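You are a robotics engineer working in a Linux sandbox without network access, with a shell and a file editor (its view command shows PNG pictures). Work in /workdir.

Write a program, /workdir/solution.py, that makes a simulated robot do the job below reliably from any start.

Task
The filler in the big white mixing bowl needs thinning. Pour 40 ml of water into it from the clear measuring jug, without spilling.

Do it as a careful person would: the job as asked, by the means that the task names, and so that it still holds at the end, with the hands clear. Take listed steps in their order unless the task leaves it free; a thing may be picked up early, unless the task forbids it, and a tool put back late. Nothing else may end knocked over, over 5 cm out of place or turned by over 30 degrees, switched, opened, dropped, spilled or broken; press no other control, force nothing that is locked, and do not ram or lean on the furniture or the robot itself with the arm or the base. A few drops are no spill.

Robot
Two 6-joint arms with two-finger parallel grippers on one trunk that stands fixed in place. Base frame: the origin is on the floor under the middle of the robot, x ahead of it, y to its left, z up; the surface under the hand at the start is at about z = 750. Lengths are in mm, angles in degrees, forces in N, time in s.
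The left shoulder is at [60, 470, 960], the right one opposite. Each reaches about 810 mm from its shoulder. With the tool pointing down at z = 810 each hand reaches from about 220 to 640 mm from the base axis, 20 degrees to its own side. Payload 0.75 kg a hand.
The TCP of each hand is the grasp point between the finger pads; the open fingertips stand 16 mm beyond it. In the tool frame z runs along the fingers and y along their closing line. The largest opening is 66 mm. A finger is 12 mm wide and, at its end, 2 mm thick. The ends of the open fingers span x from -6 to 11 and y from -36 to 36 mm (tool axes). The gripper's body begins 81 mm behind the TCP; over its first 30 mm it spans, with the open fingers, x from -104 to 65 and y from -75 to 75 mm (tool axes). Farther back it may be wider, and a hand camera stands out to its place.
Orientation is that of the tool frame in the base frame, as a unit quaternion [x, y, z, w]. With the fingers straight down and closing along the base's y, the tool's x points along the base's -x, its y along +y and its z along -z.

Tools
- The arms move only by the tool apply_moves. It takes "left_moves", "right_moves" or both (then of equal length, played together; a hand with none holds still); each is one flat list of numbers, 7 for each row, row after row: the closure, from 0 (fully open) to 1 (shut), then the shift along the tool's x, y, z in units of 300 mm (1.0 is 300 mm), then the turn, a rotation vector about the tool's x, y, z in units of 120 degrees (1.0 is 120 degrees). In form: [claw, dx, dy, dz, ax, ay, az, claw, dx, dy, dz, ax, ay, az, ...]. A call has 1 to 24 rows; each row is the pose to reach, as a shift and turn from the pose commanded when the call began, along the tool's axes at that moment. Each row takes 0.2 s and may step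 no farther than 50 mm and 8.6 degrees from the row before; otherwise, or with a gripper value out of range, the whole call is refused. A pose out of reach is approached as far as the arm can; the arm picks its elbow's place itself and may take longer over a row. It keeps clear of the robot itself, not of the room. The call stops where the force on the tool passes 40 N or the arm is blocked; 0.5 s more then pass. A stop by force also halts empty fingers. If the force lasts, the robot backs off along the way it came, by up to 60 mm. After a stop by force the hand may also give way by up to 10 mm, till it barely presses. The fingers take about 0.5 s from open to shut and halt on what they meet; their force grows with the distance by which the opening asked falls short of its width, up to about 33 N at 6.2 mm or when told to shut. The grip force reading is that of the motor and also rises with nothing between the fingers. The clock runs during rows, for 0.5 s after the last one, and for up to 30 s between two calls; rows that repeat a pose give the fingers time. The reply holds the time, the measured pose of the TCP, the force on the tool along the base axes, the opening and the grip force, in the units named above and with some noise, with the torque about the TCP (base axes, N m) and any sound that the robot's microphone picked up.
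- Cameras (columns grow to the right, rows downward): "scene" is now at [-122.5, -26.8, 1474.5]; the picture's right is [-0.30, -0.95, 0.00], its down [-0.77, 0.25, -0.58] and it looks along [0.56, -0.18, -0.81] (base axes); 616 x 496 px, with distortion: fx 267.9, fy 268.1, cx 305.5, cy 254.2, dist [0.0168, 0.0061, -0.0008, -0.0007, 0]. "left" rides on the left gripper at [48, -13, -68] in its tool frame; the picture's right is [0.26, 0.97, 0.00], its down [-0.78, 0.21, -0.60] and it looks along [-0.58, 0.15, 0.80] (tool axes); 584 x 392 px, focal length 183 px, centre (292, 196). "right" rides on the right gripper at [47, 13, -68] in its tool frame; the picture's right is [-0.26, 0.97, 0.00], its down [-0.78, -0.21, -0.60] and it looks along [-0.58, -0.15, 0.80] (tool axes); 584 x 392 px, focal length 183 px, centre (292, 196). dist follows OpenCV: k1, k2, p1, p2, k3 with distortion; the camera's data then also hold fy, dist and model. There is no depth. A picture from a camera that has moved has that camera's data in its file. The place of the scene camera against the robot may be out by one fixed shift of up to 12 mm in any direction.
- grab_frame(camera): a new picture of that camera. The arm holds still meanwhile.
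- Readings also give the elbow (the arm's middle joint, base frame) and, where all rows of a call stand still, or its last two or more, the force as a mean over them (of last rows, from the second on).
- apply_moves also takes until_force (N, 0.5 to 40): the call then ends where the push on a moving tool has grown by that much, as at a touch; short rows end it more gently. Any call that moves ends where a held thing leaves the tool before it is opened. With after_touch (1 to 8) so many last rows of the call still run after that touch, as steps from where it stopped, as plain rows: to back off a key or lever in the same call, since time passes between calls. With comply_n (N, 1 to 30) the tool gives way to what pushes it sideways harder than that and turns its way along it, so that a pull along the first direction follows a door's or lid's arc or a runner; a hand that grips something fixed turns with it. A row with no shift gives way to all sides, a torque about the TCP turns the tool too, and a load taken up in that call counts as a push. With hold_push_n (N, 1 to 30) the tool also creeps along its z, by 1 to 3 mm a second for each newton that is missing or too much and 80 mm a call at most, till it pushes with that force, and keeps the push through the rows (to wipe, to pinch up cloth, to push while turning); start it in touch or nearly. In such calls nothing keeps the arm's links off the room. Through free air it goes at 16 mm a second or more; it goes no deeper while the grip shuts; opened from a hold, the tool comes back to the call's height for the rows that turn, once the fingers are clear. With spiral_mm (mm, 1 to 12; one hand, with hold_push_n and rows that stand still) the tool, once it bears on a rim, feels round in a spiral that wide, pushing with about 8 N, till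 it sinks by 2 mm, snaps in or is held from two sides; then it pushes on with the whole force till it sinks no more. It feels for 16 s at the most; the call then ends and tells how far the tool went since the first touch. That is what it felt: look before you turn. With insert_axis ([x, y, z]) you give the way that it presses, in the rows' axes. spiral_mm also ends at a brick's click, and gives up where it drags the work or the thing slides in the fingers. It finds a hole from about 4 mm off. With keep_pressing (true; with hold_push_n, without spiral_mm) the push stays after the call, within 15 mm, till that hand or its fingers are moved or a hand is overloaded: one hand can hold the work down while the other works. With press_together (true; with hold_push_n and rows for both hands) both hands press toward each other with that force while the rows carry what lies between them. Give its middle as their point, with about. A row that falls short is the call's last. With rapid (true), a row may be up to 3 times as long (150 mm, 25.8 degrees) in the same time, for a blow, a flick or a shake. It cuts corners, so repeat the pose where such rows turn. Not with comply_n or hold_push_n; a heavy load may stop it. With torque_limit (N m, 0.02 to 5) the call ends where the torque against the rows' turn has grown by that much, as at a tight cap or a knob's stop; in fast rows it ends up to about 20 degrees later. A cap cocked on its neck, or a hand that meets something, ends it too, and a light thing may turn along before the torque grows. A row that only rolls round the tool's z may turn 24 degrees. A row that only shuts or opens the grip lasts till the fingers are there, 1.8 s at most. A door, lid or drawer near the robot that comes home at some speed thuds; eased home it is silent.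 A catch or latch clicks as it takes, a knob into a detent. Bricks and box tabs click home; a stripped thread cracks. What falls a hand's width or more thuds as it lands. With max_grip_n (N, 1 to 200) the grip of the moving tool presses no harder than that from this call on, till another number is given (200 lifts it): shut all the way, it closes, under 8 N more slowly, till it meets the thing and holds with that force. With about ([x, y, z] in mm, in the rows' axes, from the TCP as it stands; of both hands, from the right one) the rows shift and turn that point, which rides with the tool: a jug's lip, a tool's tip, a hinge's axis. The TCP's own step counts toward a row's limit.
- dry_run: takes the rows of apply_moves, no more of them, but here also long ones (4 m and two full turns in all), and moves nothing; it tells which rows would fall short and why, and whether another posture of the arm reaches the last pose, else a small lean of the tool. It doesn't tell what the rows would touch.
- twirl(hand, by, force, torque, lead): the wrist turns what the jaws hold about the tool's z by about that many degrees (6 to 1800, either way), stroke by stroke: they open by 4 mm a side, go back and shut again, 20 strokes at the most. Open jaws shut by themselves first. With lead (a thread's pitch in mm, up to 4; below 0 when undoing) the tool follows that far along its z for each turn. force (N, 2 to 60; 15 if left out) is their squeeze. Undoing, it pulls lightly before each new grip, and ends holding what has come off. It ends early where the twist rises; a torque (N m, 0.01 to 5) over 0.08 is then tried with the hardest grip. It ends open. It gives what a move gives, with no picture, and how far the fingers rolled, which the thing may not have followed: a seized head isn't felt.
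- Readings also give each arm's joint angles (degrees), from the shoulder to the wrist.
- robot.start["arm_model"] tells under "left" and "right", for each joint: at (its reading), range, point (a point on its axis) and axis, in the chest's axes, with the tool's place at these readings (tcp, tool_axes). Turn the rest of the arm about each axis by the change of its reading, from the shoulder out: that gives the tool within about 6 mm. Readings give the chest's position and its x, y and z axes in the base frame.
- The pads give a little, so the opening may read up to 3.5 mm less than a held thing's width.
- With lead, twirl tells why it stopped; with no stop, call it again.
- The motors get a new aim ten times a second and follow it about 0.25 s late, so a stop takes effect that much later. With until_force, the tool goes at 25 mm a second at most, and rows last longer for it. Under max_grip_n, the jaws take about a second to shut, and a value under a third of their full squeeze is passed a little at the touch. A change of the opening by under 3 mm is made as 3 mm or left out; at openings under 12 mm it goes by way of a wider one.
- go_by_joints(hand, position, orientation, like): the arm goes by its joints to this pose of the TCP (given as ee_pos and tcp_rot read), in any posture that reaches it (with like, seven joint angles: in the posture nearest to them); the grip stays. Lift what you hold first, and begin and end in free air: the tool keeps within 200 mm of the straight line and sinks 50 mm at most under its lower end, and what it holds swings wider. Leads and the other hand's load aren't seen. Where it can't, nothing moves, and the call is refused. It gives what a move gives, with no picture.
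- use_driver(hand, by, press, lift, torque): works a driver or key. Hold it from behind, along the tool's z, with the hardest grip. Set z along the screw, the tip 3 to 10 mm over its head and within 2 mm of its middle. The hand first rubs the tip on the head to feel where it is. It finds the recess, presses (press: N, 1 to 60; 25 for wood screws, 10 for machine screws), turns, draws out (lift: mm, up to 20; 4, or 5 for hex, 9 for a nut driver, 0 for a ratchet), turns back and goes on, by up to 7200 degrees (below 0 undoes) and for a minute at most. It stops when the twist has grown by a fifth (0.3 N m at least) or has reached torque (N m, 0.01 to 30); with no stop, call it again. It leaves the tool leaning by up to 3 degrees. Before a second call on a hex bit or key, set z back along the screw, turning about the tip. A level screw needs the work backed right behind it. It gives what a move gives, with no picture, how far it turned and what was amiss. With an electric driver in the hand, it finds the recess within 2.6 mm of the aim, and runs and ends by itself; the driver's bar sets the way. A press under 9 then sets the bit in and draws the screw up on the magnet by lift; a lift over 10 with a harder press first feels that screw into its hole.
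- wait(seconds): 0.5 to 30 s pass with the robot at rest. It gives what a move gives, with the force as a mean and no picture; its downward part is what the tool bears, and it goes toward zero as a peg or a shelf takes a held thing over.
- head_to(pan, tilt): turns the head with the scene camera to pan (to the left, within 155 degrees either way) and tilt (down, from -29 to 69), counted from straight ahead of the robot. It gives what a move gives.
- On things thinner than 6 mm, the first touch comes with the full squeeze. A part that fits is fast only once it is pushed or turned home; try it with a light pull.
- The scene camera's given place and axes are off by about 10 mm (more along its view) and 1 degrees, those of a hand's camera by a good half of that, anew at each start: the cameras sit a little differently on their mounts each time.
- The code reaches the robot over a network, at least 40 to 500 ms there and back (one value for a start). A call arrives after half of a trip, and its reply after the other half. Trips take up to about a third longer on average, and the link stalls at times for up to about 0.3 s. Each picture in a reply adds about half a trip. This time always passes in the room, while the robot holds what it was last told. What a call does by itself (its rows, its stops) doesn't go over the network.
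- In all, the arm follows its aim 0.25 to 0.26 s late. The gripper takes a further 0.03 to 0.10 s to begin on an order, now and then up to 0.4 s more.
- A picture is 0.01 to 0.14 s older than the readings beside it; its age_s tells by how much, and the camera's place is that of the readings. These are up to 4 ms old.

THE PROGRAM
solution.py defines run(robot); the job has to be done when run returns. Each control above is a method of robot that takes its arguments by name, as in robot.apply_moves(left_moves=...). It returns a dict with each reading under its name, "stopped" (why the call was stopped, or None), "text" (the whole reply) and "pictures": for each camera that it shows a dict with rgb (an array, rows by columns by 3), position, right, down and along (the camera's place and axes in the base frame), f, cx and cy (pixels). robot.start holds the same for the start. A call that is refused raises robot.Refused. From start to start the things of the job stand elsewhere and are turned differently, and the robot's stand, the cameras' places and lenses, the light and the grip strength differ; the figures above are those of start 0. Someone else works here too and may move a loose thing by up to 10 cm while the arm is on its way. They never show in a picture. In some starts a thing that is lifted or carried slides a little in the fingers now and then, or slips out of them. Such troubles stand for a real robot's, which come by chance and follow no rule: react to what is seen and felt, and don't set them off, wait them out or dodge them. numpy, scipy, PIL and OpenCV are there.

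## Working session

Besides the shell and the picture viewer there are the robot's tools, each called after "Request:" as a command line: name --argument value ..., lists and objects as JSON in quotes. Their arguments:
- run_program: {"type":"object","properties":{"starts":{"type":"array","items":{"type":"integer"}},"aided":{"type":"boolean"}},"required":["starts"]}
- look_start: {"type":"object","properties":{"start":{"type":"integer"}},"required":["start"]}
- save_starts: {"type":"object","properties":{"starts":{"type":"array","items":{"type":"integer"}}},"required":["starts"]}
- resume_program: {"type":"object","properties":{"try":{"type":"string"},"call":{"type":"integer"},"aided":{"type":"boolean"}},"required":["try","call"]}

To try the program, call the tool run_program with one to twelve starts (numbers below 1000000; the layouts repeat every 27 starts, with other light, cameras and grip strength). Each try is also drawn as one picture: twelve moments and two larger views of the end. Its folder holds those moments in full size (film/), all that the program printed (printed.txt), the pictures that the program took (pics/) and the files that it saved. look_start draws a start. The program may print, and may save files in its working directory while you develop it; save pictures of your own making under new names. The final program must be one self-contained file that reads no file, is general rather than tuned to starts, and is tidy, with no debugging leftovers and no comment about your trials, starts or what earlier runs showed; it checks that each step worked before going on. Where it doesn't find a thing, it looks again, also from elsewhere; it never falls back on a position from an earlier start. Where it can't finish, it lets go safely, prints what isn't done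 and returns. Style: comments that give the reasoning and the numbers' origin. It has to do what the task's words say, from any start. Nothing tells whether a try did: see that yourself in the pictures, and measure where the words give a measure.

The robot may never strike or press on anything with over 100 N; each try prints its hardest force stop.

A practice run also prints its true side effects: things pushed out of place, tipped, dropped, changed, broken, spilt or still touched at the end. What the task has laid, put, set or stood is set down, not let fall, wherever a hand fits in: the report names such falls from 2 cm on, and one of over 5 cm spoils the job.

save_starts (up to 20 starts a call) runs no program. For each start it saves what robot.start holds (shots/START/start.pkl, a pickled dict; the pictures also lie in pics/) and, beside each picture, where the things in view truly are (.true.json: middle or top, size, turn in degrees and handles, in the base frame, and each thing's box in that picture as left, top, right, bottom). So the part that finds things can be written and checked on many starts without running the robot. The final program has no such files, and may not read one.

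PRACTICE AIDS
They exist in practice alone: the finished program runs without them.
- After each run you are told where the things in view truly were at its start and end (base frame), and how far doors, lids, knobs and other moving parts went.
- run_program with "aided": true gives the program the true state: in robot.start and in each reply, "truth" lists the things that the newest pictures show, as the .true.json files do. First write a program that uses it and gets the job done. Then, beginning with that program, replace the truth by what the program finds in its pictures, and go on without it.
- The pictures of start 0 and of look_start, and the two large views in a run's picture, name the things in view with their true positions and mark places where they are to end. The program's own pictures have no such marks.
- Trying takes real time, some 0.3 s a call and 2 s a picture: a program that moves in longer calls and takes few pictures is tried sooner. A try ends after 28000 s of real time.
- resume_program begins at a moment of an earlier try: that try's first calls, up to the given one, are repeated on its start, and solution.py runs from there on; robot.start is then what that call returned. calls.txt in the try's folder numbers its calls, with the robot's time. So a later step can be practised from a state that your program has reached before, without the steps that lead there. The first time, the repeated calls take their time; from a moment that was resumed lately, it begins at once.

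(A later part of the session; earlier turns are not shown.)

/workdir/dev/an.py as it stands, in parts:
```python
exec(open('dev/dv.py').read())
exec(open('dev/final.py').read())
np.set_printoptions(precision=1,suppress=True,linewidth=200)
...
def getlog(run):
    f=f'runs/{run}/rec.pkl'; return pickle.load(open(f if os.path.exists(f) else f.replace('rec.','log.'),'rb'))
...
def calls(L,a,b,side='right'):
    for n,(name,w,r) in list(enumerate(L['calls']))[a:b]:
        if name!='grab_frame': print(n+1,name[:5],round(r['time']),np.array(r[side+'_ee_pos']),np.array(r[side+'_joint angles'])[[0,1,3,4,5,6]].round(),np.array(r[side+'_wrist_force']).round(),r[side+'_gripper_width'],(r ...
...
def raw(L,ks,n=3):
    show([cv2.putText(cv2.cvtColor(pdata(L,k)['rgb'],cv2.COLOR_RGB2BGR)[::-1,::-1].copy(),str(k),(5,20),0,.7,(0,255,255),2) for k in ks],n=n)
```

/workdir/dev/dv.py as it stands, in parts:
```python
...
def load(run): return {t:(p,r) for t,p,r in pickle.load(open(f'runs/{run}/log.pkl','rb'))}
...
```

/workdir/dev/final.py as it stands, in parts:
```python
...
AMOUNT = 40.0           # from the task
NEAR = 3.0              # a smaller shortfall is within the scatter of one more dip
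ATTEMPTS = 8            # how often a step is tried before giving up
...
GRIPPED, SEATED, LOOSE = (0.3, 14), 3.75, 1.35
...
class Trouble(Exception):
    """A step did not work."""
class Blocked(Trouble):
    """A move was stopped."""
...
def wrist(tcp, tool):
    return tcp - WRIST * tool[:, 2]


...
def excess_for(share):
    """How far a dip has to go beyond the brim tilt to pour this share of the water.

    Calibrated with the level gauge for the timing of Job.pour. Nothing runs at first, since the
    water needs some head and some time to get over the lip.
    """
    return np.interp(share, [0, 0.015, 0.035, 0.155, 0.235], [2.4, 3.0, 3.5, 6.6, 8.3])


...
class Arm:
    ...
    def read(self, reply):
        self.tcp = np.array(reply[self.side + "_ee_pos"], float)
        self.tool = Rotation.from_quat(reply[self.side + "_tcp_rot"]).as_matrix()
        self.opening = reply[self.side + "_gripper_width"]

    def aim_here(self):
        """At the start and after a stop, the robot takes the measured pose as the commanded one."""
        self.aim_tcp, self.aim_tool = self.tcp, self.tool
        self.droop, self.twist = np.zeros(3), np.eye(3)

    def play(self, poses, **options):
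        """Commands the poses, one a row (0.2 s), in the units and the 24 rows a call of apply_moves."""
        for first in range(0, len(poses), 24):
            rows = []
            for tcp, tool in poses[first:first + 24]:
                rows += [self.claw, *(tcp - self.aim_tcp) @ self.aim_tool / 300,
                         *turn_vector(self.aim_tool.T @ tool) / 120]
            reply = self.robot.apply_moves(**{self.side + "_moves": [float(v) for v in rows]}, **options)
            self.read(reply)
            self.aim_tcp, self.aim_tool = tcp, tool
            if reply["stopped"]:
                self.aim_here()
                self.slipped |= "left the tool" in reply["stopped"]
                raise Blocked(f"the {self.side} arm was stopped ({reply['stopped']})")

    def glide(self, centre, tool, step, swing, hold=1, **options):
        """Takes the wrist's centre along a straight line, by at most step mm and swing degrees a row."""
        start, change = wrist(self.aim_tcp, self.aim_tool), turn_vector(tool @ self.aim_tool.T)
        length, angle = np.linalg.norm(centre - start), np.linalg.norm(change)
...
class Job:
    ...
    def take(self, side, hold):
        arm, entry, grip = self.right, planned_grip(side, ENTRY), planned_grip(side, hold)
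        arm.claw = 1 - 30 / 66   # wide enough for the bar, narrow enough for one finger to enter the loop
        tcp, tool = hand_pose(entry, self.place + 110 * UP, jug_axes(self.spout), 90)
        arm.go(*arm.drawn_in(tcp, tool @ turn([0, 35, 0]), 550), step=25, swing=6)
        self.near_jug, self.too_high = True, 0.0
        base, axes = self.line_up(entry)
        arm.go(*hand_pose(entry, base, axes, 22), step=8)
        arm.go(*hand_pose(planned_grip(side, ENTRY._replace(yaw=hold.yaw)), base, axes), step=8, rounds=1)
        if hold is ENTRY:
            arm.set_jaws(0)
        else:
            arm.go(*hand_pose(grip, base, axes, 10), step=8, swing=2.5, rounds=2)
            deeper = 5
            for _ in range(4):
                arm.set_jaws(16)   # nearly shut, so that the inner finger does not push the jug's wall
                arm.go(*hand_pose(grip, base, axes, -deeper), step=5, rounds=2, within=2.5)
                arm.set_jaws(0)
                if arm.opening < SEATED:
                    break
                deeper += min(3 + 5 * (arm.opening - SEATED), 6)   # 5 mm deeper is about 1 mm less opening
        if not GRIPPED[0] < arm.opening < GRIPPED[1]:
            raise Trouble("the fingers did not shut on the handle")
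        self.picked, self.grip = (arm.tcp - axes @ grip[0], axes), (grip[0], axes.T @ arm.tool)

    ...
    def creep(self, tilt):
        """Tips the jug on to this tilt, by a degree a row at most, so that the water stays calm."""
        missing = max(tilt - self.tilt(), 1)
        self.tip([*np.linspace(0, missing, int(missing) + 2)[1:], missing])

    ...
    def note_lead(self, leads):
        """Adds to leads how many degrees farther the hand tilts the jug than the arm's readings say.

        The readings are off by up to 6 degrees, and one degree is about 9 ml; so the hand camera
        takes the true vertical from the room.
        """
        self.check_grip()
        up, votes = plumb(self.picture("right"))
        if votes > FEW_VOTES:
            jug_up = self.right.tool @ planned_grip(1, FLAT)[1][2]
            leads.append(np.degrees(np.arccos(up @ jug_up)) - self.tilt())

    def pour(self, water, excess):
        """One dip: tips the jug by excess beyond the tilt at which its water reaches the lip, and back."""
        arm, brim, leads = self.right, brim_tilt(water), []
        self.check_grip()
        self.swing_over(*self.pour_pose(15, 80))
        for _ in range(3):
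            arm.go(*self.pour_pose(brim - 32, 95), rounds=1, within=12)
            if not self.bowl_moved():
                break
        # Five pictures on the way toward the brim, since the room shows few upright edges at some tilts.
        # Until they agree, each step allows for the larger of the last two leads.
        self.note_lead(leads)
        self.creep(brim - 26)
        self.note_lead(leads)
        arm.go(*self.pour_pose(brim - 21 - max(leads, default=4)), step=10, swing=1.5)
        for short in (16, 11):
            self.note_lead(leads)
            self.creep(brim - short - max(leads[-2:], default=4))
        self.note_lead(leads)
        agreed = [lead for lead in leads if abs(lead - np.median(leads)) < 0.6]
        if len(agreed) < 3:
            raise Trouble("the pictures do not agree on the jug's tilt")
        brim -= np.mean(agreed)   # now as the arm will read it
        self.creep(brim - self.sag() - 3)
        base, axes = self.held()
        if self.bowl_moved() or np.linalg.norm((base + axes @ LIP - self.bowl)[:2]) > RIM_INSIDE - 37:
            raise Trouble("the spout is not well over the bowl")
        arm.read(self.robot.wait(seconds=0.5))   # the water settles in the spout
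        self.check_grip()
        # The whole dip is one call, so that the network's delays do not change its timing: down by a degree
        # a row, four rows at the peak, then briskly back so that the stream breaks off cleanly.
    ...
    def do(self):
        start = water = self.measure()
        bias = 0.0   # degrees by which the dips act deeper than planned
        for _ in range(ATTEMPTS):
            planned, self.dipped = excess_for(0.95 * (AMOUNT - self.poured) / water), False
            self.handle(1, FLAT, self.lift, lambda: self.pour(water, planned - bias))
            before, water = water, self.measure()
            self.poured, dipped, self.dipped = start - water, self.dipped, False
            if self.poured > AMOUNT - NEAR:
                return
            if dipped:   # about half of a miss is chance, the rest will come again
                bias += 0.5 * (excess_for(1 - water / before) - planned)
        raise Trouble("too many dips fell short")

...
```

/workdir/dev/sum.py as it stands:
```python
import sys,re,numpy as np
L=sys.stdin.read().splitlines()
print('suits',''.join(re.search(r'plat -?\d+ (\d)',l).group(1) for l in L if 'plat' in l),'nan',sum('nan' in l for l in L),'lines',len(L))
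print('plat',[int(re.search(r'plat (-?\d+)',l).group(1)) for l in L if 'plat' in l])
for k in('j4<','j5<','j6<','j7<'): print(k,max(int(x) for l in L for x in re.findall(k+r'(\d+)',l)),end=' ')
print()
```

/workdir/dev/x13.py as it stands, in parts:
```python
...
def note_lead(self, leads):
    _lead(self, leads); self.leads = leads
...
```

```bash
cd /workdir; python3 - <<'E'
exec(open('dev/an.py').read())
import glob,re
for f in sorted(glob.glob('runs/05[01]_start*/log.pkl')+glob.glob('runs/049_start*/log.pkl')):
    L=pickle.load(open(f,'rb')); W=[]
    for n,(a,b,r) in enumerate(L['calls']):
        if a=='apply_moves':
            R=Rotation.from_quat(r['right_tcp_rot']).as_matrix(); w=wrist(np.array(r['right_ee_pos']),R)
            W.append((w[0],n+1,w.round(),'BODY' if "robot's body" in r['text'] else ''))
    m=min(W,key=lambda t:t[0]); 
    if m[0]<140 or any(t[3] for t in W): print(f[5:17],m[1:],[(t[1],t[2]) for t in W if t[3]],[ (a[1].round()[:2],a[2]) for c,p,a in L['notes'] if a[0]=='stand'][:2])
L=getlog('051_start567'); calls(L,138,156)
ks=[k for k,(c,d,s) in enumerate(L['pics']) if c=='right' and 138<=s['call']<=156]
k1=[k for k,(c,d,s) in enumerate(L['pics']) if c=='right' and 74<=s['call']<=97]
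print(ks,k1); raw(L,ks+k1[-2:])
L=getlog('051_start588'); calls(L,143,156)
E
```

```text
049_start516 (23, array([  37., -123., 1076.]), '') [] [(array([361., -62.]), 44), (array([341., -42.]), 44)]
049_start519 (10, array([  32., -117., 1003.]), '') [] [(array([356., -69.]), 44), (array([356., -69.]), 44)]
049_start520 (47, array([ 56.,  73., 978.]), '') [] [(array([363.,  -4.]), 44), (array([343.,  76.]), 44)]
049_start521 (8, array([  63.,   22., 1003.]), '') [] [(array([349., -13.]), 44), (array([349., -13.]), 44)]
049_start522 (31, array([  40., -160., 1002.]), '') [] [(array([359., -59.]), 44), (array([339., -39.]), 44)]
049_start525 (8, array([  20.,  -69., 1002.]), '') [] [(array([359., -13.]), 44), (array([339.,   7.]), 44)]
050_start545 (49, array([  68.,   56., 1063.]), '') [] [(array([365.,  -0.]), 44), (array([335., -10.]), 44)]
050_start546 (8, array([  17., -123., 1002.]), '') [(60, array([ 114., -106.,  925.]))] [(array([371., -95.]), 44), (array([371., -95.]), 44)]
050_start550 (8, array([  25.,   -8., 1001.]), '') [] [(array([346., -52.]), 44), (array([346., -52.]), 44)]
050_start552 (8, array([  19.,  -72., 1003.]), '') [] [(array([358.,  -8.]), 44), (array([358.,  -8.]), 44)]
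050_start553 (24, array([  46., -112.,  992.]), '') [] [(array([375., -59.]), 44), (array([375., -59.]), 44)]
050_start558 (8, array([  23., -151., 1005.]), '') [] [(array([365., -84.]), 44), (array([355., -64.]), 44)]
050_start559 (8, array([ 47., -82., 999.]), '') [] [(array([ 381., -122.]), 44), (array([ 381., -122.]), 44)]
050_start560 (8, array([  46.,  -92., 1004.]), '') [] [(array([364., -55.]), 44), (array([344., -45.]), 44)]
050_start564 (10, array([ 102.,  -23., 1004.]), '') [] [(array([ 378., -109.]), 44), (array([ 378., -109.]), 44)]
050_start566 (8, array([  43.,  -69., 1004.]), '') [] [(array([363.,  -2.]), 44), (array([343.,  58.]), 44)]
051_start567 (8, array([  44.,   13., 1005.]), '') [] [(array([351., -60.]), 44), (array([351., -60.]), 44)]
051_start572 (47, array([ 65.,  77., 977.]), '') [] [(array([364., -10.]), 44), (array([344., -10.]), 44)]
051_start573 (8, array([  42., -147., 1002.]), '') [] [(array([366., -88.]), 44), (array([366., -88.]), 44)]
051_start575 (47, array([  62.,  -80., 1013.]), '') [] [(array([374., -38.]), 44), (array([374., -38.]), 44)]
051_start579 (8, array([  50.,  -80., 1005.]), '') [(34, array([164.,  23., 887.])), (40, array([119.,  55., 921.])), (136, array([108.,  16., 912.])), (137, array([108.,  17., 908.])), (138, array([109.,  15., 897.])), (139, array([109.,  15., 893.])), (142, array([108.,  16., 894.])), (144, array([108.,  16., 895.])), (145, array([108.,  16., 895.]))] [(array([359.,  -1.]), 44), (array([359.,  -1.]), 44)]
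051_start580 (38, array([  59.,   25., 1057.]), '') [] [(array([358., -57.]), 44), (array([358., -57.]), 44)]
051_start586 (8, array([  57., -106., 1002.]), '') [] [(array([371., -94.]), 44), (array([371., -94.]), 44)]
051_start587 (8, array([  56., -103., 1003.]), '') [] [(array([361., -56.]), 44), (array([351., -56.]), 44)]
139 apply 255 [279.  -99.8 848. ] [  32.   41.  114.   90.   81. -150.] [ 11.   6. -16.] 2.5 
140 apply 258 [280.7 -98.1 993.6] [  32.   18.  114.   86.   81. -127.] [ -1.   1. -13.] 2.1 
141 apply 262 [ 541.9   -4.4 1139.3] [ 38.  26.  68.  66.  22. -53.] [-15. -13.  -5.] 1.9 
142 apply 264 [ 529.8   -0.7 1127.5] [ 38.  26.  68.  61.  26. -31.] [ 0. -1. -8.] 1.9 
143 apply 266 [ 526.9   -0.4 1142.1] [ 38.  25.  67.  61.  27. -32.] [ 5.  4. -8.] 1.9 
146 apply 269 [ 524.     0.6 1143.1] [ 38.  25.  67.  61.  28. -27.] [  1.   1. -13.] 1.9 
148 apply 272 [ 526.5   10.3 1081.5] [ 38.  29.  74.  87.  26. -48.] [-1.  0.  2.] 1.3 
149 apply 274 [ 546.1   -0.8 1135. ] [ 38.  27.  67.  68.  22. -58.] [  2.   2. -10.] 1.1 
150 apply 278 [ 268.7 -105.1 1017.5] [  32.   15.  114.   84.   85. -131.] [ 13.  10. -10.] 1.1 
151 apply 281 [ 265.7 -109.   927.2] [  32.   28.  117.   86.   84. -148.] [ 1. -1.  2.] 1.1 
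152 apply 282 [ 268.7 -107.2  912.6] [  32.   30.  116.   86.   84. -149.] [-10.  -7.   3.] 1.1 
153 apply 284 [ 269.4 -106.6  883.6] [  32.   35.  115.   86.   84. -153.] [-9. -6.  4.] 1.1 
154 apply 287 [ 271.  -105.3  841.8] [  32.   43.  113.   88.   84. -160.] [ 7.  3. -4.] 1.1 stopped in row 11 (right hand): the force on the t
156 apply 288 [ 271.1 -105.5  841.9] [  32.   43.  113.   88.   84. -160.] [-2. -1. -1.] 16.0 
[32, 33, 34] [15, 16, 17, 18, 19, 21]
144 apply 260 [356.8  20.9 849. ] [  40.   51.   89.  104.   69. -140.] [ 12.  10. -15.] 3.0 
145 apply 262 [357.3  22.3 989.3] [  41.   33.   90.   96.   65. -119.] [ -0.  -2. -14.] 2.3 
146 apply 266 [ 603.4  -67.2 1115.2] [ 31.  28.  69.  68.  21. -56.] [ 6.  2. -9.] 1.8 
147 apply 268 [ 589.9  -65.4 1121.4] [ 31.  26.  68.  61.  26. -35.] [ -0.   2. -14.] 1.2 
148 apply 270 [ 585.4  -69.3 1155.8] [ 31.  24.  67.  60.  26. -34.] [ -1.   0. -13.] 1.2 
150 apply 272 [ 596.2  -74.1 1173.1] [ 31.  24.  67.  67.  21. -59.] [ 3.  3. -2.] 1.2 
151 apply 277 [ 351.6    0.4 1042.9] [  38.   28.   87.   91.   73. -122.] [4. 3. 2.] 0.9 
152 apply 279 [350.8   1.2 937.9] [  38.   39.   91.   95.   74. -137.] [0. 0. 2.] 0.9 
153 apply 281 [350.9   3.  916.2] [  38.   43.   89.   95.   75. -137.] [-15. -11.   3.] 0.9 
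154 apply 282 [350.2   2.4 887.1] [  38.   47.   88.   96.   76. -140.] [-13. -10.   3.] 0.9 
155 apply 285 [352.1   4.1 849.2] [  38.   53.   86.   97.   77. -146.] [ 6.  6. -3.] 0.9 stopped in row 11 (right hand): the force on the t
```

View /workdir/dev/m.png

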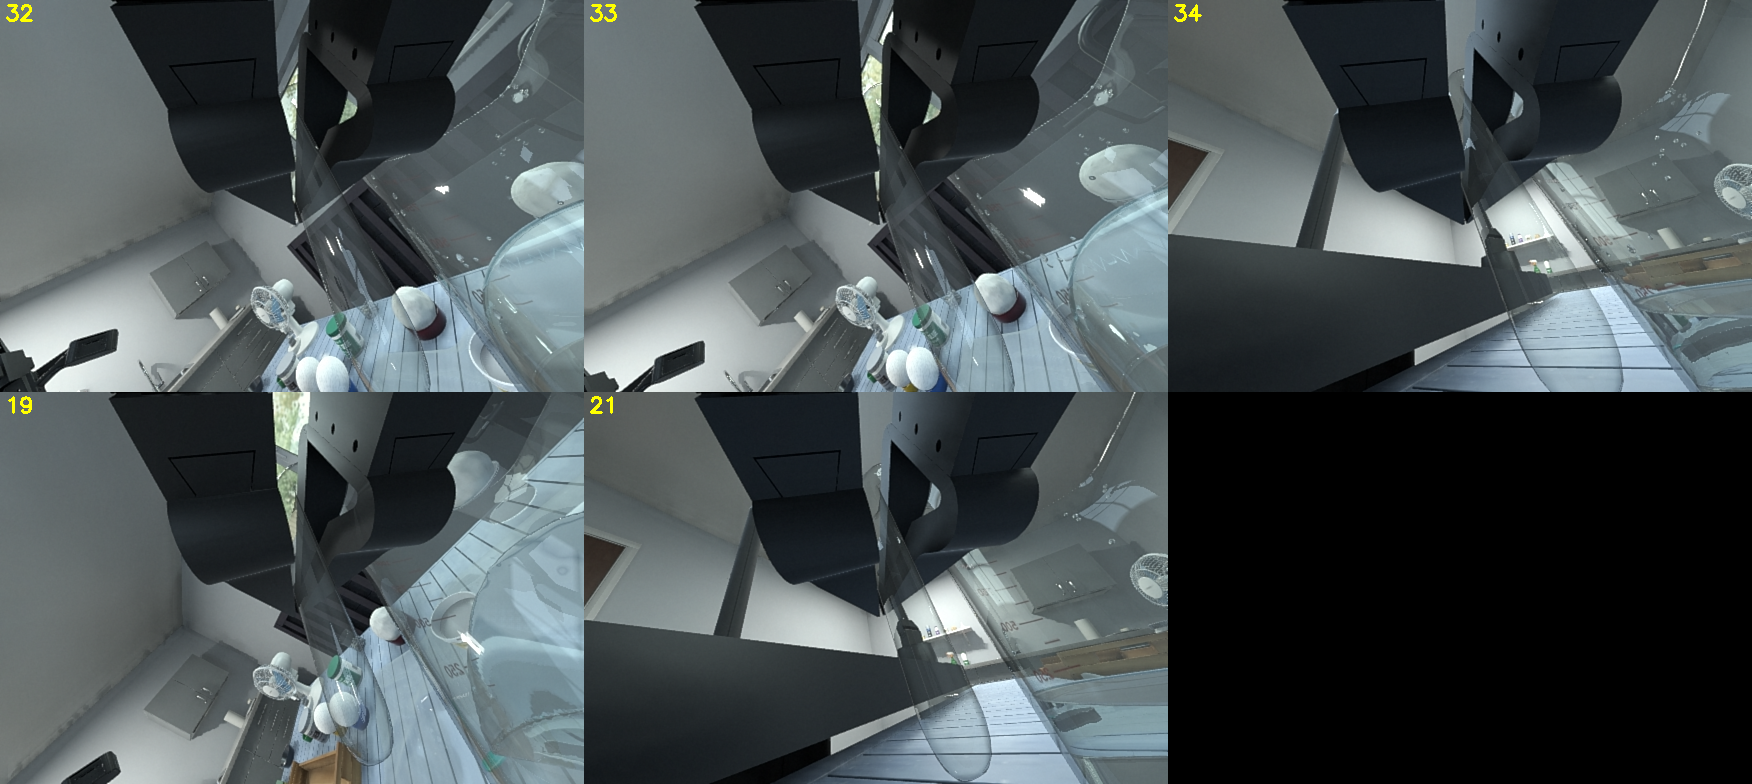

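```bash
cd /workdir; cp dev/final.py dev/final_d.py; python3 - <<'E'
s=open('dev/final.py').read()
def rep(a,b):
    global s
    assert s.count(a)==1,a
    s=s.replace(a,b)
rep('''                raise Blocked(f"the {self.side} arm was stopped ({reply['stopped']})")
''','''                raise Blocked(f"the {self.side} arm was stopped ({reply['stopped']})")
            if "out of reach" in reply["text"]:   # a row that falls short is the call's last
                self.aim_here()
                return
''')
rep('''"""At the start and after a stop, the robot takes the measured pose as the commanded one."""''',
    '''"""At the start and after a call that ended early, the commanded pose is where the hand has got to."""''')
rep('[2.4, 3.0, 3.5, 6.6, 8.3]','[2.8, 3.4, 3.9, 7.1, 8.8]')
rep('excess_for(0.95 * (AMOUNT','excess_for(0.97 * (AMOUNT')
rep('deeper += min(3 + 5 * (arm.opening - SEATED), 6)','deeper += min(2 + 5 * (arm.opening - SEATED), 6)')
rep('''        # Five pictures on the way toward the brim, since the room shows few upright edges at some tilts.
''','''        # Five to eight pictures on the way toward the brim, since the room shows few upright edges at some tilts.
''')
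rep('''        for short in (16, 11):
            self.note_lead(leads)
            self.creep(brim - short - max(leads[-2:], default=4))
        self.note_lead(leads)
        agreed = [lead for lead in leads if abs(lead - np.median(leads)) < 0.6]
        if len(agreed) < 3:
            raise Trouble("the pictures do not agree on the jug's tilt")
''','''        self.note_lead(leads)
        for short in (16, 11, 9, 8, 7):
            self.creep(brim - short - max(leads[-2:], default=4))
            self.note_lead(leads)
            groups = [[other for other in leads if abs(other - lead) < 0.6] for lead in reversed(leads)]
            agreed = max(groups, key=len, default=[])
            if short <= 11 and len(agreed) >= 3:
                break
        else:
            raise Trouble("the pictures do not agree on the jug's tilt")
''')
rep('''The readings are off by up to 6 degrees, and one degree''','''The readings are off by up to 10 degrees, and one degree''')
open('dev/final.py','w').write(s)
E
cat dev/final.py dev/x13.py > solution.py; awk 'length>120' dev/final.py | head; (timeout 100 python3 dev/paths2.py | python3 dev/sum.py) 2>&1 | tail -8; cp dev/final.py solution.py; python3 -c "import ast;ast.parse(open('solution.py').read())"; python3 -m pyflakes solution.py 2>&1 | head -3; nproc
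```

```text
suits 111111111111111111111111111 nan 0 lines 27
plat [11, -2, 5, 5, -3, 2, 4, 5, 23, 5, 2, 75, 5, 5, 2, 57, 4, -9, 1, 17, 5, 47, 34, 7, 25, 43, 5]
j4< 152 j5< 142 j6< 115 j7< 172 
python3.13: No module named pyflakes
2
```

Request:
run_program --starts '[600,601,602,603,604,605,606,607,608,609]'

```text
start 600: the program ran to its end; ended at 398 s after 193 calls; force stops 0; side effects: none; picture: runs/052_start600/film.png
truly, at the start (base frame, mm): measuring jug middle [324.0, -166.0, 822.0], turned 107.0 degrees; plastic mixing bowl middle [625.0, -144.0, 790.0], turned -90.0 degrees; tub lid middle [507.0, 83.0, 755.0], turned -90.0 degrees; plastic spoon middle [600.0, 59.0, 758.0], turned -72.0 degrees; plastic drop sheet middle [646.0, -12.0, 752.0], its own corners [[421.0, 338.0, 764.0], [432.0, -359.0, 756.0], [857.0, -352.0, 751.0], [809.0, 333.0, 757.0]], 100% lying open
truly, at the end (base frame, mm): measuring jug middle [348.0, -85.0, 822.0], turned -139.0 degrees; plastic mixing bowl middle [625.0, -144.0, 791.0], turned -90.0 degrees; wooden tray middle [525.0, 575.0, 781.0], turned -90.0 degrees
Done: by the jug's level, 38.8 ml were poured into the bowl.

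start 601: the program ran to its end; ended at 242 s after 132 calls; force stops 0; side effects: none; picture: runs/052_start601/film.png
truly, at the start (base frame, mm): measuring jug middle [342.0, 77.0, 822.0], turned -96.0 degrees; plastic mixing bowl middle [625.0, -94.0, 790.0], turned -90.0 degrees; tub lid middle [507.0, 133.0, 755.0], turned -90.0 degrees; plastic spoon middle [600.0, 109.0, 758.0], turned -72.0 degrees; plastic drop sheet middle [646.0, 38.0, 752.0], its own corners [[421.0, 388.0, 764.0], [432.0, -309.0, 756.0], [857.0, -302.0, 751.0], [809.0, 383.0, 757.0]], 100% lying open
truly, at the end (base frame, mm): measuring jug middle [354.0, 64.0, 822.0], turned -144.0 degrees; plastic mixing bowl middle [625.0, -94.0, 791.0], turned -90.0 degrees; tub lid middle [507.0, 133.0, 755.0], turned -90.0 degrees; wooden tray middle [525.0, 625.0, 781.0], turned -90.0 degrees
Done: by the jug's level, 41.6 ml were poured into the bowl.

start 602: the program ran to its end; ended at 598 s after 312 calls; force stops 0; side effects: none; picture: runs/052_start602/film.png
truly, at the start (base frame, mm): measuring jug middle [373.0, -9.0, 822.0], turned 107.0 degrees; plastic mixing bowl middle [675.0, -94.0, 790.0], turned -90.0 degrees
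truly, at the end (base frame, mm): measuring jug middle [351.0, -48.0, 822.0], turned -134.0 degrees; plastic mixing bowl middle [675.0, -94.0, 791.0], turned -90.0 degrees
Starting over, since the handle does not lie firmly in the fingers.
Done: by the jug's level, 37.0 ml were poured into the bowl.

start 603: the program ran to its end; ended at 279 s after 139 calls; force stops 0; side effects: none; picture: runs/052_start603/film.png
truly, at the start (base frame, mm): measuring jug middle [322.0, -71.0, 822.0], turned -69.0 degrees; plastic mixing bowl middle [625.0, -144.0, 790.0], turned -90.0 degrees; tub lid middle [507.0, 83.0, 755.0], turned -90.0 degrees; plastic spoon middle [600.0, 59.0, 758.0], turned -72.0 degrees; plastic drop sheet middle [646.0, -12.0, 752.0], its own corners [[421.0, 338.0, 764.0], [432.0, -359.0, 756.0], [857.0, -352.0, 751.0], [809.0, 333.0, 757.0]], 100% lying open
truly, at the end (base frame, mm): measuring jug middle [348.0, -74.0, 822.0], turned -144.0 degrees; plastic mixing bowl middle [625.0, -144.0, 791.0], turned -90.0 degrees; wooden tray middle [525.0, 575.0, 781.0], turned -90.0 degrees
Done: by the jug's level, 37.0 ml were poured into the bowl.

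start 604: the program ran to its end; ended at 263 s after 120 calls; force stops 0; side effects: none; picture: runs/052_start604/film.png
truly, at the start (base frame, mm): measuring jug middle [310.0, -62.0, 822.0], turned 100.0 degrees; plastic mixing bowl middle [625.0, -144.0, 790.0], turned -90.0 degrees; tub lid middle [507.0, 83.0, 755.0], turned -90.0 degrees; plastic spoon middle [600.0, 59.0, 758.0], turned -72.0 degrees; plastic drop sheet middle [646.0, -12.0, 752.0], its own corners [[421.0, 338.0, 764.0], [432.0, -359.0, 756.0], [857.0, -352.0, 751.0], [809.0, 333.0, 757.0]], 100% lying open
truly, at the end (base frame, mm): measuring jug middle [343.0, -57.0, 822.0], turned -142.0 degrees; plastic mixing bowl middle [625.0, -144.0, 791.0], turned -90.0 degrees; wooden tray middle [525.0, 575.0, 781.0], turned -90.0 degrees
Done: by the jug's level, 41.0 ml were poured into the bowl.

start 605: the program ran to its end; ended at 239 s after 128 calls; force stops 0; side effects: none; picture: runs/052_start605/film.png
truly, at the start (base frame, mm): measuring jug middle [369.0, 0.0, 822.0], turned -176.0 degrees; plastic mixing bowl middle [675.0, -94.0, 790.0], turned -90.0 degrees; tub lid middle [557.0, 133.0, 755.0], turned -90.0 degrees; plastic spoon middle [650.0, 109.0, 758.0], turned -72.0 degrees
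truly, at the end (base frame, mm): measuring jug middle [393.0, -22.0, 822.0], turned -146.0 degrees; plastic mixing bowl middle [675.0, -94.0, 790.0], turned -90.0 degrees
Done: by the jug's level, 38.3 ml were poured into the bowl.

start 606: the program ran to its end; ended at 390 s after 190 calls; force stops 0; side effects: none; picture: runs/052_start606/film.png
truly, at the start (base frame, mm): measuring jug middle [329.0, -5.0, 822.0], turned -94.0 degrees; plastic mixing bowl middle [625.0, -94.0, 790.0], turned -90.0 degrees; tub lid middle [507.0, 133.0, 755.0], turned -90.0 degrees; plastic spoon middle [600.0, 109.0, 758.0], turned -72.0 degrees; plastic drop sheet middle [646.0, 38.0, 752.0], its own corners [[421.0, 388.0, 764.0], [432.0, -309.0, 756.0], [857.0, -302.0, 751.0], [809.0, 383.0, 757.0]], 100% lying open
truly, at the end (base frame, mm): measuring jug middle [310.0, -14.0, 822.0], turned -135.0 degrees; plastic mixing bowl middle [625.0, -94.0, 791.0], turned -90.0 degrees
Starting over, since the handle does not lie firmly in the fingers.
Too much went in: by the jug's level, 51.8 ml were poured into the bowl.

start 607: the program ran to its end; ended at 347 s after 142 calls; force stops 0; side effects: none; picture: runs/052_start607/film.png
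truly, at the start (base frame, mm): measuring jug middle [365.0, -79.0, 822.0], turned -76.0 degrees; plastic mixing bowl middle [675.0, -194.0, 790.0], turned -90.0 degrees; tub lid middle [557.0, 33.0, 755.0], turned -90.0 degrees; plastic spoon middle [650.0, 9.0, 758.0], turned -72.0 degrees
truly, at the end (base frame, mm): measuring jug middle [377.0, -92.0, 822.0], turned -142.0 degrees; plastic mixing bowl middle [675.0, -194.0, 790.0], turned -90.0 degrees; wooden tray middle [575.0, 525.0, 781.0], turned -90.0 degrees
Done: by the jug's level, 44.3 ml were poured into the bowl.

start 608: the program ran to its end; ended at 291 s after 141 calls; force stops 0; side effects: none; picture: runs/052_start608/film.png
truly, at the start (base frame, mm): measuring jug middle [317.0, -80.0, 822.0], turned -3.0 degrees; plastic mixing bowl middle [625.0, -194.0, 790.0], turned -90.0 degrees; tub lid middle [507.0, 33.0, 755.0], turned -90.0 degrees
truly, at the end (base frame, mm): measuring jug middle [349.0, -51.0, 822.0], turned -146.0 degrees; plastic mixing bowl middle [625.0, -194.0, 791.0], turned -90.0 degrees; wooden tray middle [525.0, 525.0, 781.0], turned -90.0 degrees
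Starting over, since the jug has been moved.
Done: by the jug's level, 41.9 ml were poured into the bowl.

start 609: the program ran to its end; ended at 242 s after 114 calls; force stops 0; side effects: none; picture: runs/052_start609/film.png
truly, at the start (base frame, mm): measuring jug middle [426.0, -131.0, 822.0], turned 82.0 degrees; plastic mixing bowl middle [725.0, -144.0, 790.0], turned -90.0 degrees; tub lid middle [607.0, 83.0, 755.0], turned -90.0 degrees
truly, at the end (base frame, mm): measuring jug middle [399.0, -172.0, 822.0], turned -141.0 degrees; plastic mixing bowl middle [725.0, -144.0, 791.0], turned -90.0 degrees
Done: by the jug's level, 44.0 ml were poured into the bowl.
```

```bash
cd /workdir; cmp dev/final.py solution.py && echo same; ls runs/052_start606 runs/052_start606/pics | head -70 | tr '\n' ' '; sed -n '1,3p;60,190p' runs/052_start606/calls.txt | cut -c1-150
```

```text
same
runs/052_start606: calls.txt film film.png pics printed.txt solution.py  runs/052_start606/pics: 000_left.json 000_left.png 000_right.json 000_right.png 000_scene.json 000_scene.png 005_scene.json 005_scene.png 008_right.json 008_right.png 012_right.json 012_right.png 016_right.json 016_right.png 019_right.json 019_right.png 057_right.json 057_right.png 060_right.json 060_right.png 063_left.json 063_left.png 065_left.json 065_left.png 068_left.json 068_left.png 070_left.json 070_left.png 072_left.json 072_left.png 075_left.json 075_left.png 082_right.json 082_right.png 084_right.json 084_right.png 127_right.json 127_right.png 130_right.json 130_right.png 132_left.json 132_left.png 134_left.json 134_left.png 137_left.json 137_left.png 139_left.json 139_left.png 141_left.json 141_left.png 143_left.json 143_left.png 150_right.json 150_right.png 154_right.json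 154_right.png 157_right.json 157_right.png 177_scene.json 177_scene.png 178_right.json 1 2.9 s apply_moves
2 5.6 s apply_moves
3 7.0 s head_to
60 120.1 s apply_moves
61 123.9 s apply_moves
62 128.1 s apply_moves
63 128.3 s grab_frame
64 132.3 s apply_moves
65 132.6 s grab_frame
66 135.3 s apply_moves
67 137.5 s apply_moves
68 138.8 s apply_moves
69 142.0 s apply_moves
70 143.6 s apply_moves
71 144.8 s apply_moves
72 146.3 s apply_moves
73 148.1 s apply_moves
74 149.2 s apply_moves
75 150.8 s apply_moves
76 152.4 s apply_moves
77 153.7 s apply_moves
78 154.9 s apply_moves
79 156.5 s apply_moves
80 158.0 s apply_moves
81 159.4 s apply_moves
82 161.0 s apply_moves
83 162.5 s apply_moves
84 163.9 s apply_moves
85 165.5 s apply_moves
86 167.4 s apply_moves
87 170.6 s apply_moves
88 172.4 s apply_moves
89 175.0 s apply_moves
90 176.3 s apply_moves
91 178.1 s apply_moves
92 181.5 s apply_moves
93 183.1 s apply_moves
94 184.6 s apply_moves
95 186.2 s apply_moves
96 188.8 s apply_moves
97 192.1 s apply_moves
98 193.7 s apply_moves
99 195.4 s apply_moves
100 198.0 s apply_moves
101 198.3 s grab_frame
102 203.2 s apply_moves
103 203.5 s grab_frame
104 210.2 s apply_moves
105 210.5 s grab_frame
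106 213.8 s apply_moves
107 214.1 s grab_frame
108 216.3 s apply_moves
109 216.6 s grab_frame
110 219.1 s apply_moves
111 219.3 s grab_frame
112 221.7 s apply_moves
113 222.0 s grab_frame
114 224.2 s apply_moves
115 224.5 s grab_frame
116 227.3 s apply_moves
117 232.1 s apply_moves
118 235.2 s apply_moves
119 239.4 s apply_moves
120 239.7 s grab_frame
121 252.3 s apply_moves
122 253.7 s apply_moves
123 254.0 s grab_frame
124 255.8 s apply_moves
125 257.0 s apply_moves
126 257.3 s grab_frame
127 260.0 s apply_moves
128 262.1 s apply_moves
129 263.5 s apply_moves
130 266.7 s apply_moves
131 268.0 s apply_moves
132 269.4 s apply_moves
133 271.0 s apply_moves
134 272.1 s apply_moves
135 273.7 s apply_moves
136 275.3 s apply_moves
137 276.4 s apply_moves
138 278.0 s apply_moves
139 280.2 s apply_moves
140 283.1 s apply_moves
141 287.1 s apply_moves
142 289.3 s apply_moves
143 291.0 s apply_moves
144 291.3 s grab_frame
145 292.1 s grab_frame
146 294.2 s apply_moves
147 294.5 s grab_frame
148 297.9 s apply_moves
149 298.2 s grab_frame
150 300.5 s apply_moves
151 300.8 s grab_frame
152 303.1 s apply_moves
153 303.4 s grab_frame
154 305.5 s apply_moves
155 305.8 s grab_frame
156 307.7 s wait
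157 312.7 s apply_moves
158 315.9 s apply_moves
159 320.4 s apply_moves
160 323.0 s apply_moves
161 324.6 s apply_moves
162 326.3 s apply_moves
163 329.6 s apply_moves
164 331.2 s apply_moves
165 332.8 s apply_moves
166 334.4 s apply_moves
167 336.9 s apply_moves
168 340.3 s apply_moves
169 341.9 s apply_moves
170 343.6 s apply_moves
171 346.2 s apply_moves
172 346.5 s grab_frame
173 354.2 s apply_moves
174 354.4 s grab_frame
175 360.8 s apply_moves
176 361.0 s grab_frame
177 365.4 s apply_moves
178 365.6 s grab_frame
179 368.3 s apply_moves
180 368.5 s grab_frame
181 371.4 s apply_moves
182 371.6 s grab_frame
183 374.4 s apply_moves
184 374.7 s grab_frame
185 377.3 s apply_moves
186 377.6 s grab_frame
187 380.8 s apply_moves
188 385.4 s apply_moves
189 386.5 s apply_moves
190 389.9 s apply_moves
```

View /workdir/runs/052_start606/film.png

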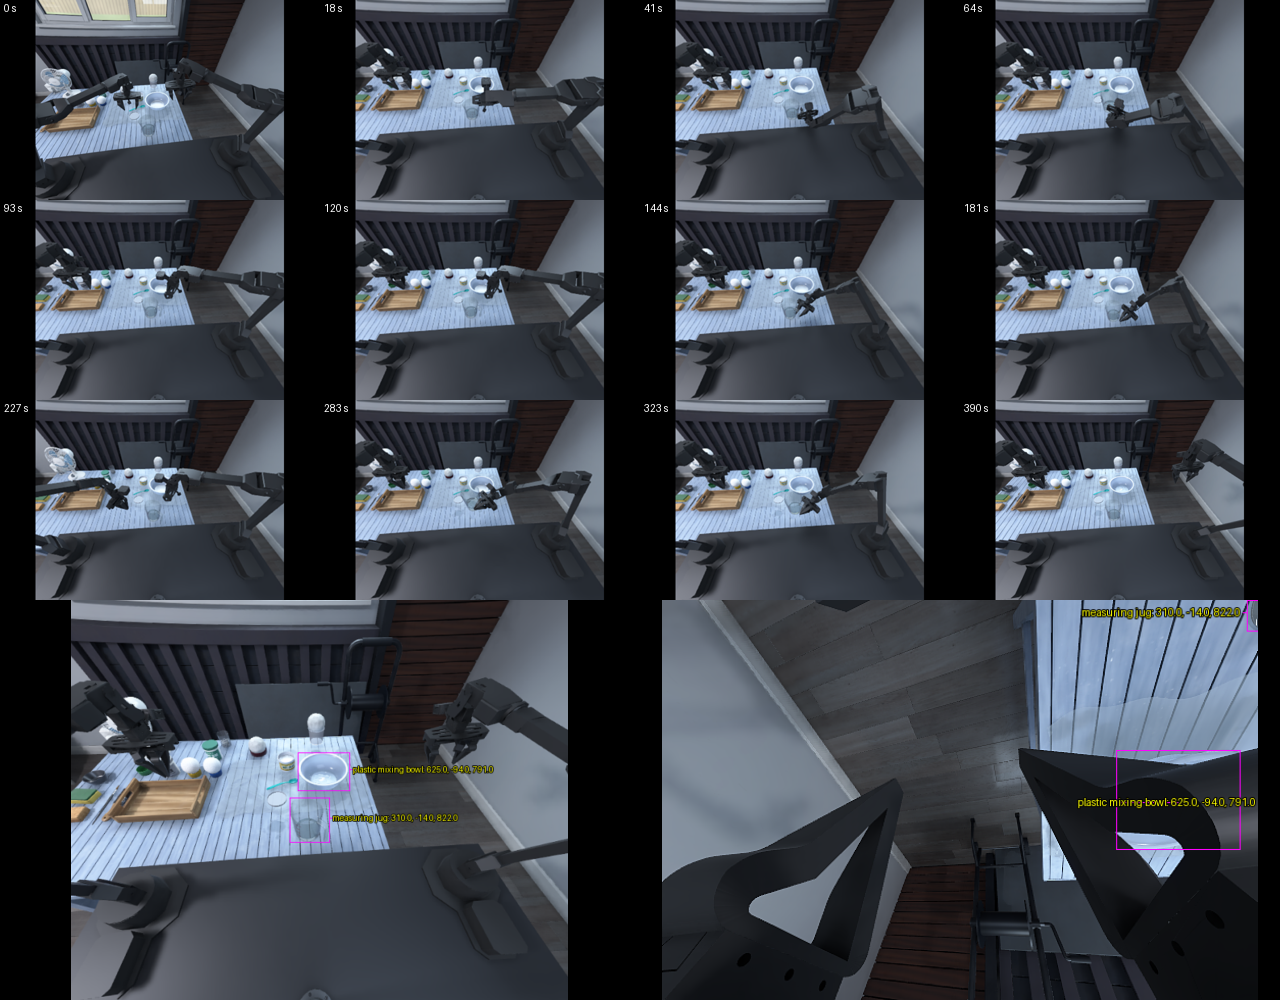

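```bash
cd /workdir; python3 - <<'E'
import glob,cv2,numpy as np,re,os
rows=[]
for s in (606,604):
    fs=sorted(glob.glob(f'runs/052_start{s}/pics/*.png')); names=[os.path.basename(f) for f in fs]
    last=max(i for i,n in enumerate(names) if 'scene' in n)
    pick=[f for f in fs[:last] if 'right' in f][-5:]; print(s,[os.path.basename(f) for f in pick])
    rows.append(np.hstack([cv2.imread(f)[::-1,::-1] for f in (pick[0],pick[2],pick[4])]))
cv2.imwrite('dev/m.png',np.vstack(rows))
E
```

```text
606 ['178_right.png', '180_right.png', '182_right.png', '184_right.png', '186_right.png']
604 ['100_right.png', '102_right.png', '104_right.png', '107_right.png', '109_right.png']
```

View /workdir/dev/m.png

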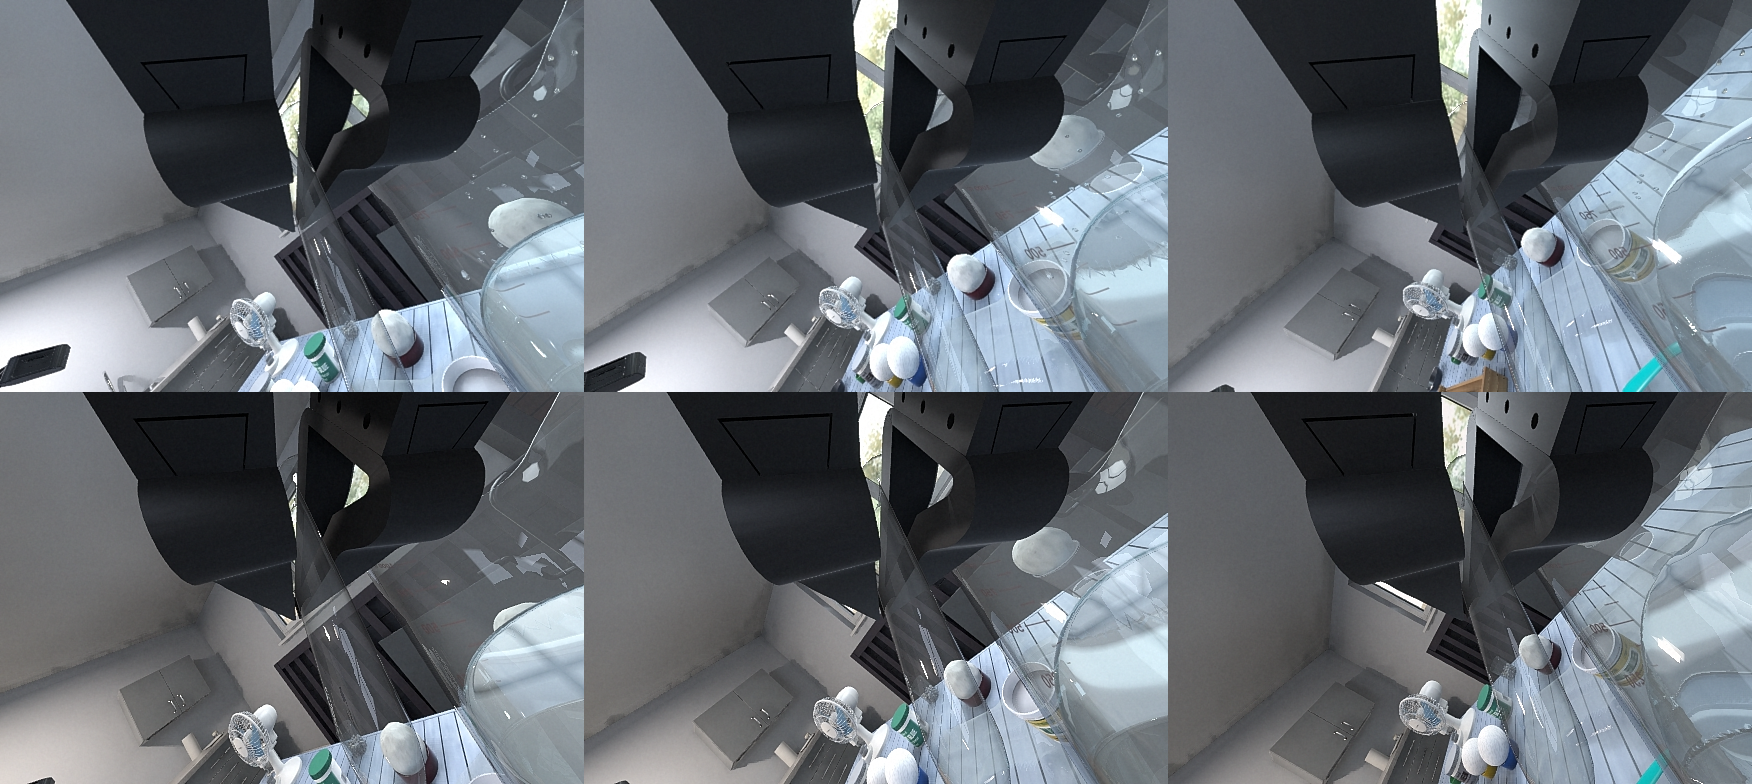

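```bash
cd /workdir; cp dev/final.py dev/final_e.py; python3 - <<'E'
s=open('dev/final.py').read()
def rep(a,b):
    global s
    assert s.count(a)==1,a
    s=s.replace(a,b)
rep('excess_for(0.97 * (AMOUNT','excess_for(AIM * (AMOUNT')
rep('''NEAR = 3.0 ''','''AIM = 0.91              # share of what is missing that a dip aims at; dips scatter by about a tenth
NEAR = 3.0 ''')
rep('deeper += min(2 + 5 * (arm.opening - SEATED), 6)','deeper += min(3 + 5 * (arm.opening - SEATED), 6)')
open('dev/final.py','w').write(s)
E
cp dev/final.py solution.py; python3 -c "import solution; print(solution.AIM, solution.excess_for(solution.AIM*40/230))"; diff dev/final_e.py solution.py
```

```text
0.91 7.169293478260869
24a25
> AIM = 0.91              # share of what is missing that a dip aims at; dips scatter by about a tenth
953c954
<                 deeper += min(2 + 5 * (arm.opening - SEATED), 6)   # 5 mm deeper is about 1 mm less opening
---
>                 deeper += min(3 + 5 * (arm.opening - SEATED), 6)   # 5 mm deeper is about 1 mm less opening
1153c1154
<             planned, self.dipped = excess_for(0.97 * (AMOUNT - self.poured) / water), False
---
>             planned, self.dipped = excess_for(AIM * (AMOUNT - self.poured) / water), False
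```

Request:
run_program --starts '[610,611,612,613,614,615,616]'

```text
start 610: the program ran to its end; ended at 251 s after 135 calls; force stops 0; side effects: none; picture: runs/053_start610/film.png
truly, at the start (base frame, mm): measuring jug middle [325.0, -115.0, 822.0], turned -73.0 degrees; plastic mixing bowl middle [625.0, -194.0, 790.0], turned -90.0 degrees; tub lid middle [507.0, 33.0, 755.0], turned -90.0 degrees; plastic spoon middle [600.0, 9.0, 758.0], turned -72.0 degrees
truly, at the end (base frame, mm): measuring jug middle [371.0, -90.0, 823.0], turned -140.0 degrees; plastic mixing bowl middle [625.0, -194.0, 791.0], turned -90.0 degrees; wooden tray middle [525.0, 525.0, 781.0], turned -90.0 degrees
Done: by the jug's level, 39.0 ml were poured into the bowl.

start 611: the program ran to its end; ended at 61 s after 27 calls; force stops 4, the hardest at 40 N; side effects: water jug is still touched; picture: runs/053_start611/film.png
truly, at the start (base frame, mm): measuring jug middle [302.0, 12.0, 822.0], turned 89.0 degrees; plastic mixing bowl middle [625.0, -94.0, 790.0], turned -90.0 degrees; tub lid middle [507.0, 133.0, 755.0], turned -90.0 degrees; plastic spoon middle [600.0, 109.0, 758.0], turned -72.0 degrees; plastic drop sheet middle [646.0, 38.0, 752.0], its own corners [[421.0, 388.0, 764.0], [432.0, -309.0, 756.0], [857.0, -302.0, 751.0], [809.0, 383.0, 757.0]], 100% lying open
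truly, at the end (base frame, mm): measuring jug middle [334.0, -23.0, 823.0], turned 124.0 degrees; plastic mixing bowl middle [625.0, -94.0, 790.0], turned -90.0 degrees; tub lid middle [507.0, 133.0, 755.0], turned -90.0 degrees; plastic spoon middle [600.0, 109.0, 758.0], turned -72.0 degrees; plastic drop sheet middle [646.0, 38.0, 752.0], its own corners [[421.0, 388.0, 764.0], [432.0, -309.0, 756.0], [857.0, -302.0, 751.0], [809.0, 383.0, 757.0]], 100% lying open
Not done: the right arm was stopped (stopped in row 13 (right hand): the force on the tool passed its limit at 40 N (the readings are from after the stop) (hand on the robot's body); the commanded pose is now the measured one). Poured so far: 0 of 40 ml.
The hands are not clear: the right arm was stopped (stopped in row 14 (right hand): the force on the tool passed its limit at 40 N (the readings are from after the stop) (hand on the robot's body); the commanded pose is now the measured one).

start 612: the program ran to its end; ended at 228 s after 118 calls; force stops 0; side effects: none; picture: runs/053_start612/film.png
truly, at the start (base frame, mm): measuring jug middle [297.0, -91.0, 822.0], turned -96.0 degrees; plastic mixing bowl middle [625.0, -144.0, 790.0], turned -90.0 degrees; tub lid middle [507.0, 83.0, 755.0], turned -90.0 degrees; plastic spoon middle [600.0, 59.0, 758.0], turned -72.0 degrees; plastic drop sheet middle [646.0, -12.0, 752.0], its own corners [[421.0, 338.0, 764.0], [432.0, -359.0, 756.0], [857.0, -352.0, 751.0], [809.0, 333.0, 757.0]], 100% lying open
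truly, at the end (base frame, mm): measuring jug middle [340.0, -53.0, 822.0], turned -147.0 degrees; plastic mixing bowl middle [625.0, -144.0, 791.0], turned -90.0 degrees; wooden tray middle [525.0, 575.0, 781.0], turned -90.0 degrees
Done: by the jug's level, 39.9 ml were poured into the bowl.

start 613: the program ran to its end; ended at 247 s after 126 calls; force stops 0; side effects: none; picture: runs/053_start613/film.png
truly, at the start (base frame, mm): measuring jug middle [337.0, -176.0, 822.0], turned 93.0 degrees; plastic mixing bowl middle [625.0, -194.0, 790.0], turned -90.0 degrees; tub lid middle [507.0, 33.0, 755.0], turned -90.0 degrees; plastic spoon middle [600.0, 9.0, 758.0], turned -72.0 degrees
truly, at the end (base frame, mm): measuring jug middle [357.0, -126.0, 822.0], turned -135.0 degrees; plastic mixing bowl middle [625.0, -194.0, 791.0], turned -90.0 degrees; wooden tray middle [525.0, 525.0, 781.0], turned -90.0 degrees
Done: by the jug's level, 39.0 ml were poured into the bowl.

start 614: the program ran to its end; ended at 272 s after 125 calls; force stops 0; side effects: none; picture: runs/053_start614/film.png
truly, at the start (base frame, mm): measuring jug middle [339.0, -57.0, 822.0], turned -99.0 degrees; plastic mixing bowl middle [625.0, -144.0, 790.0], turned -90.0 degrees; tub lid middle [507.0, 83.0, 755.0], turned -90.0 degrees
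truly, at the end (base frame, mm): measuring jug middle [342.0, -67.0, 822.0], turned -141.0 degrees; plastic mixing bowl middle [625.0, -144.0, 791.0], turned -90.0 degrees; wooden tray middle [525.0, 575.0, 781.0], turned -90.0 degrees
Done: by the jug's level, 38.7 ml were poured into the bowl.

start 615: the program ran to its end; ended at 270 s after 121 calls; force stops 0; side effects: none; picture: runs/053_start615/film.png
truly, at the start (base frame, mm): measuring jug middle [451.0, 78.0, 822.0], turned 135.0 degrees; plastic mixing bowl middle [693.0, -120.0, 790.0], turned -135.0 degrees
truly, at the end (base frame, mm): measuring jug middle [433.0, 20.0, 822.0], turned -154.0 degrees; plastic mixing bowl middle [693.0, -120.0, 791.0], turned -135.0 degrees
Done: by the jug's level, 39.6 ml were poured into the bowl.

start 616: the program ran to its end; ended at 262 s after 119 calls; force stops 0; side effects: none; picture: runs/053_start616/film.png
truly, at the start (base frame, mm): measuring jug middle [392.0, -81.0, 822.0], turned 94.0 degrees; plastic mixing bowl middle [675.0, -94.0, 790.0], turned -90.0 degrees; tub lid middle [557.0, 133.0, 755.0], turned -90.0 degrees
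truly, at the end (base frame, mm): measuring jug middle [382.0, -111.0, 822.0], turned -141.0 degrees; plastic mixing bowl middle [675.0, -94.0, 791.0], turned -90.0 degrees
Done: by the jug's level, 41.1 ml were poured into the bowl.
```

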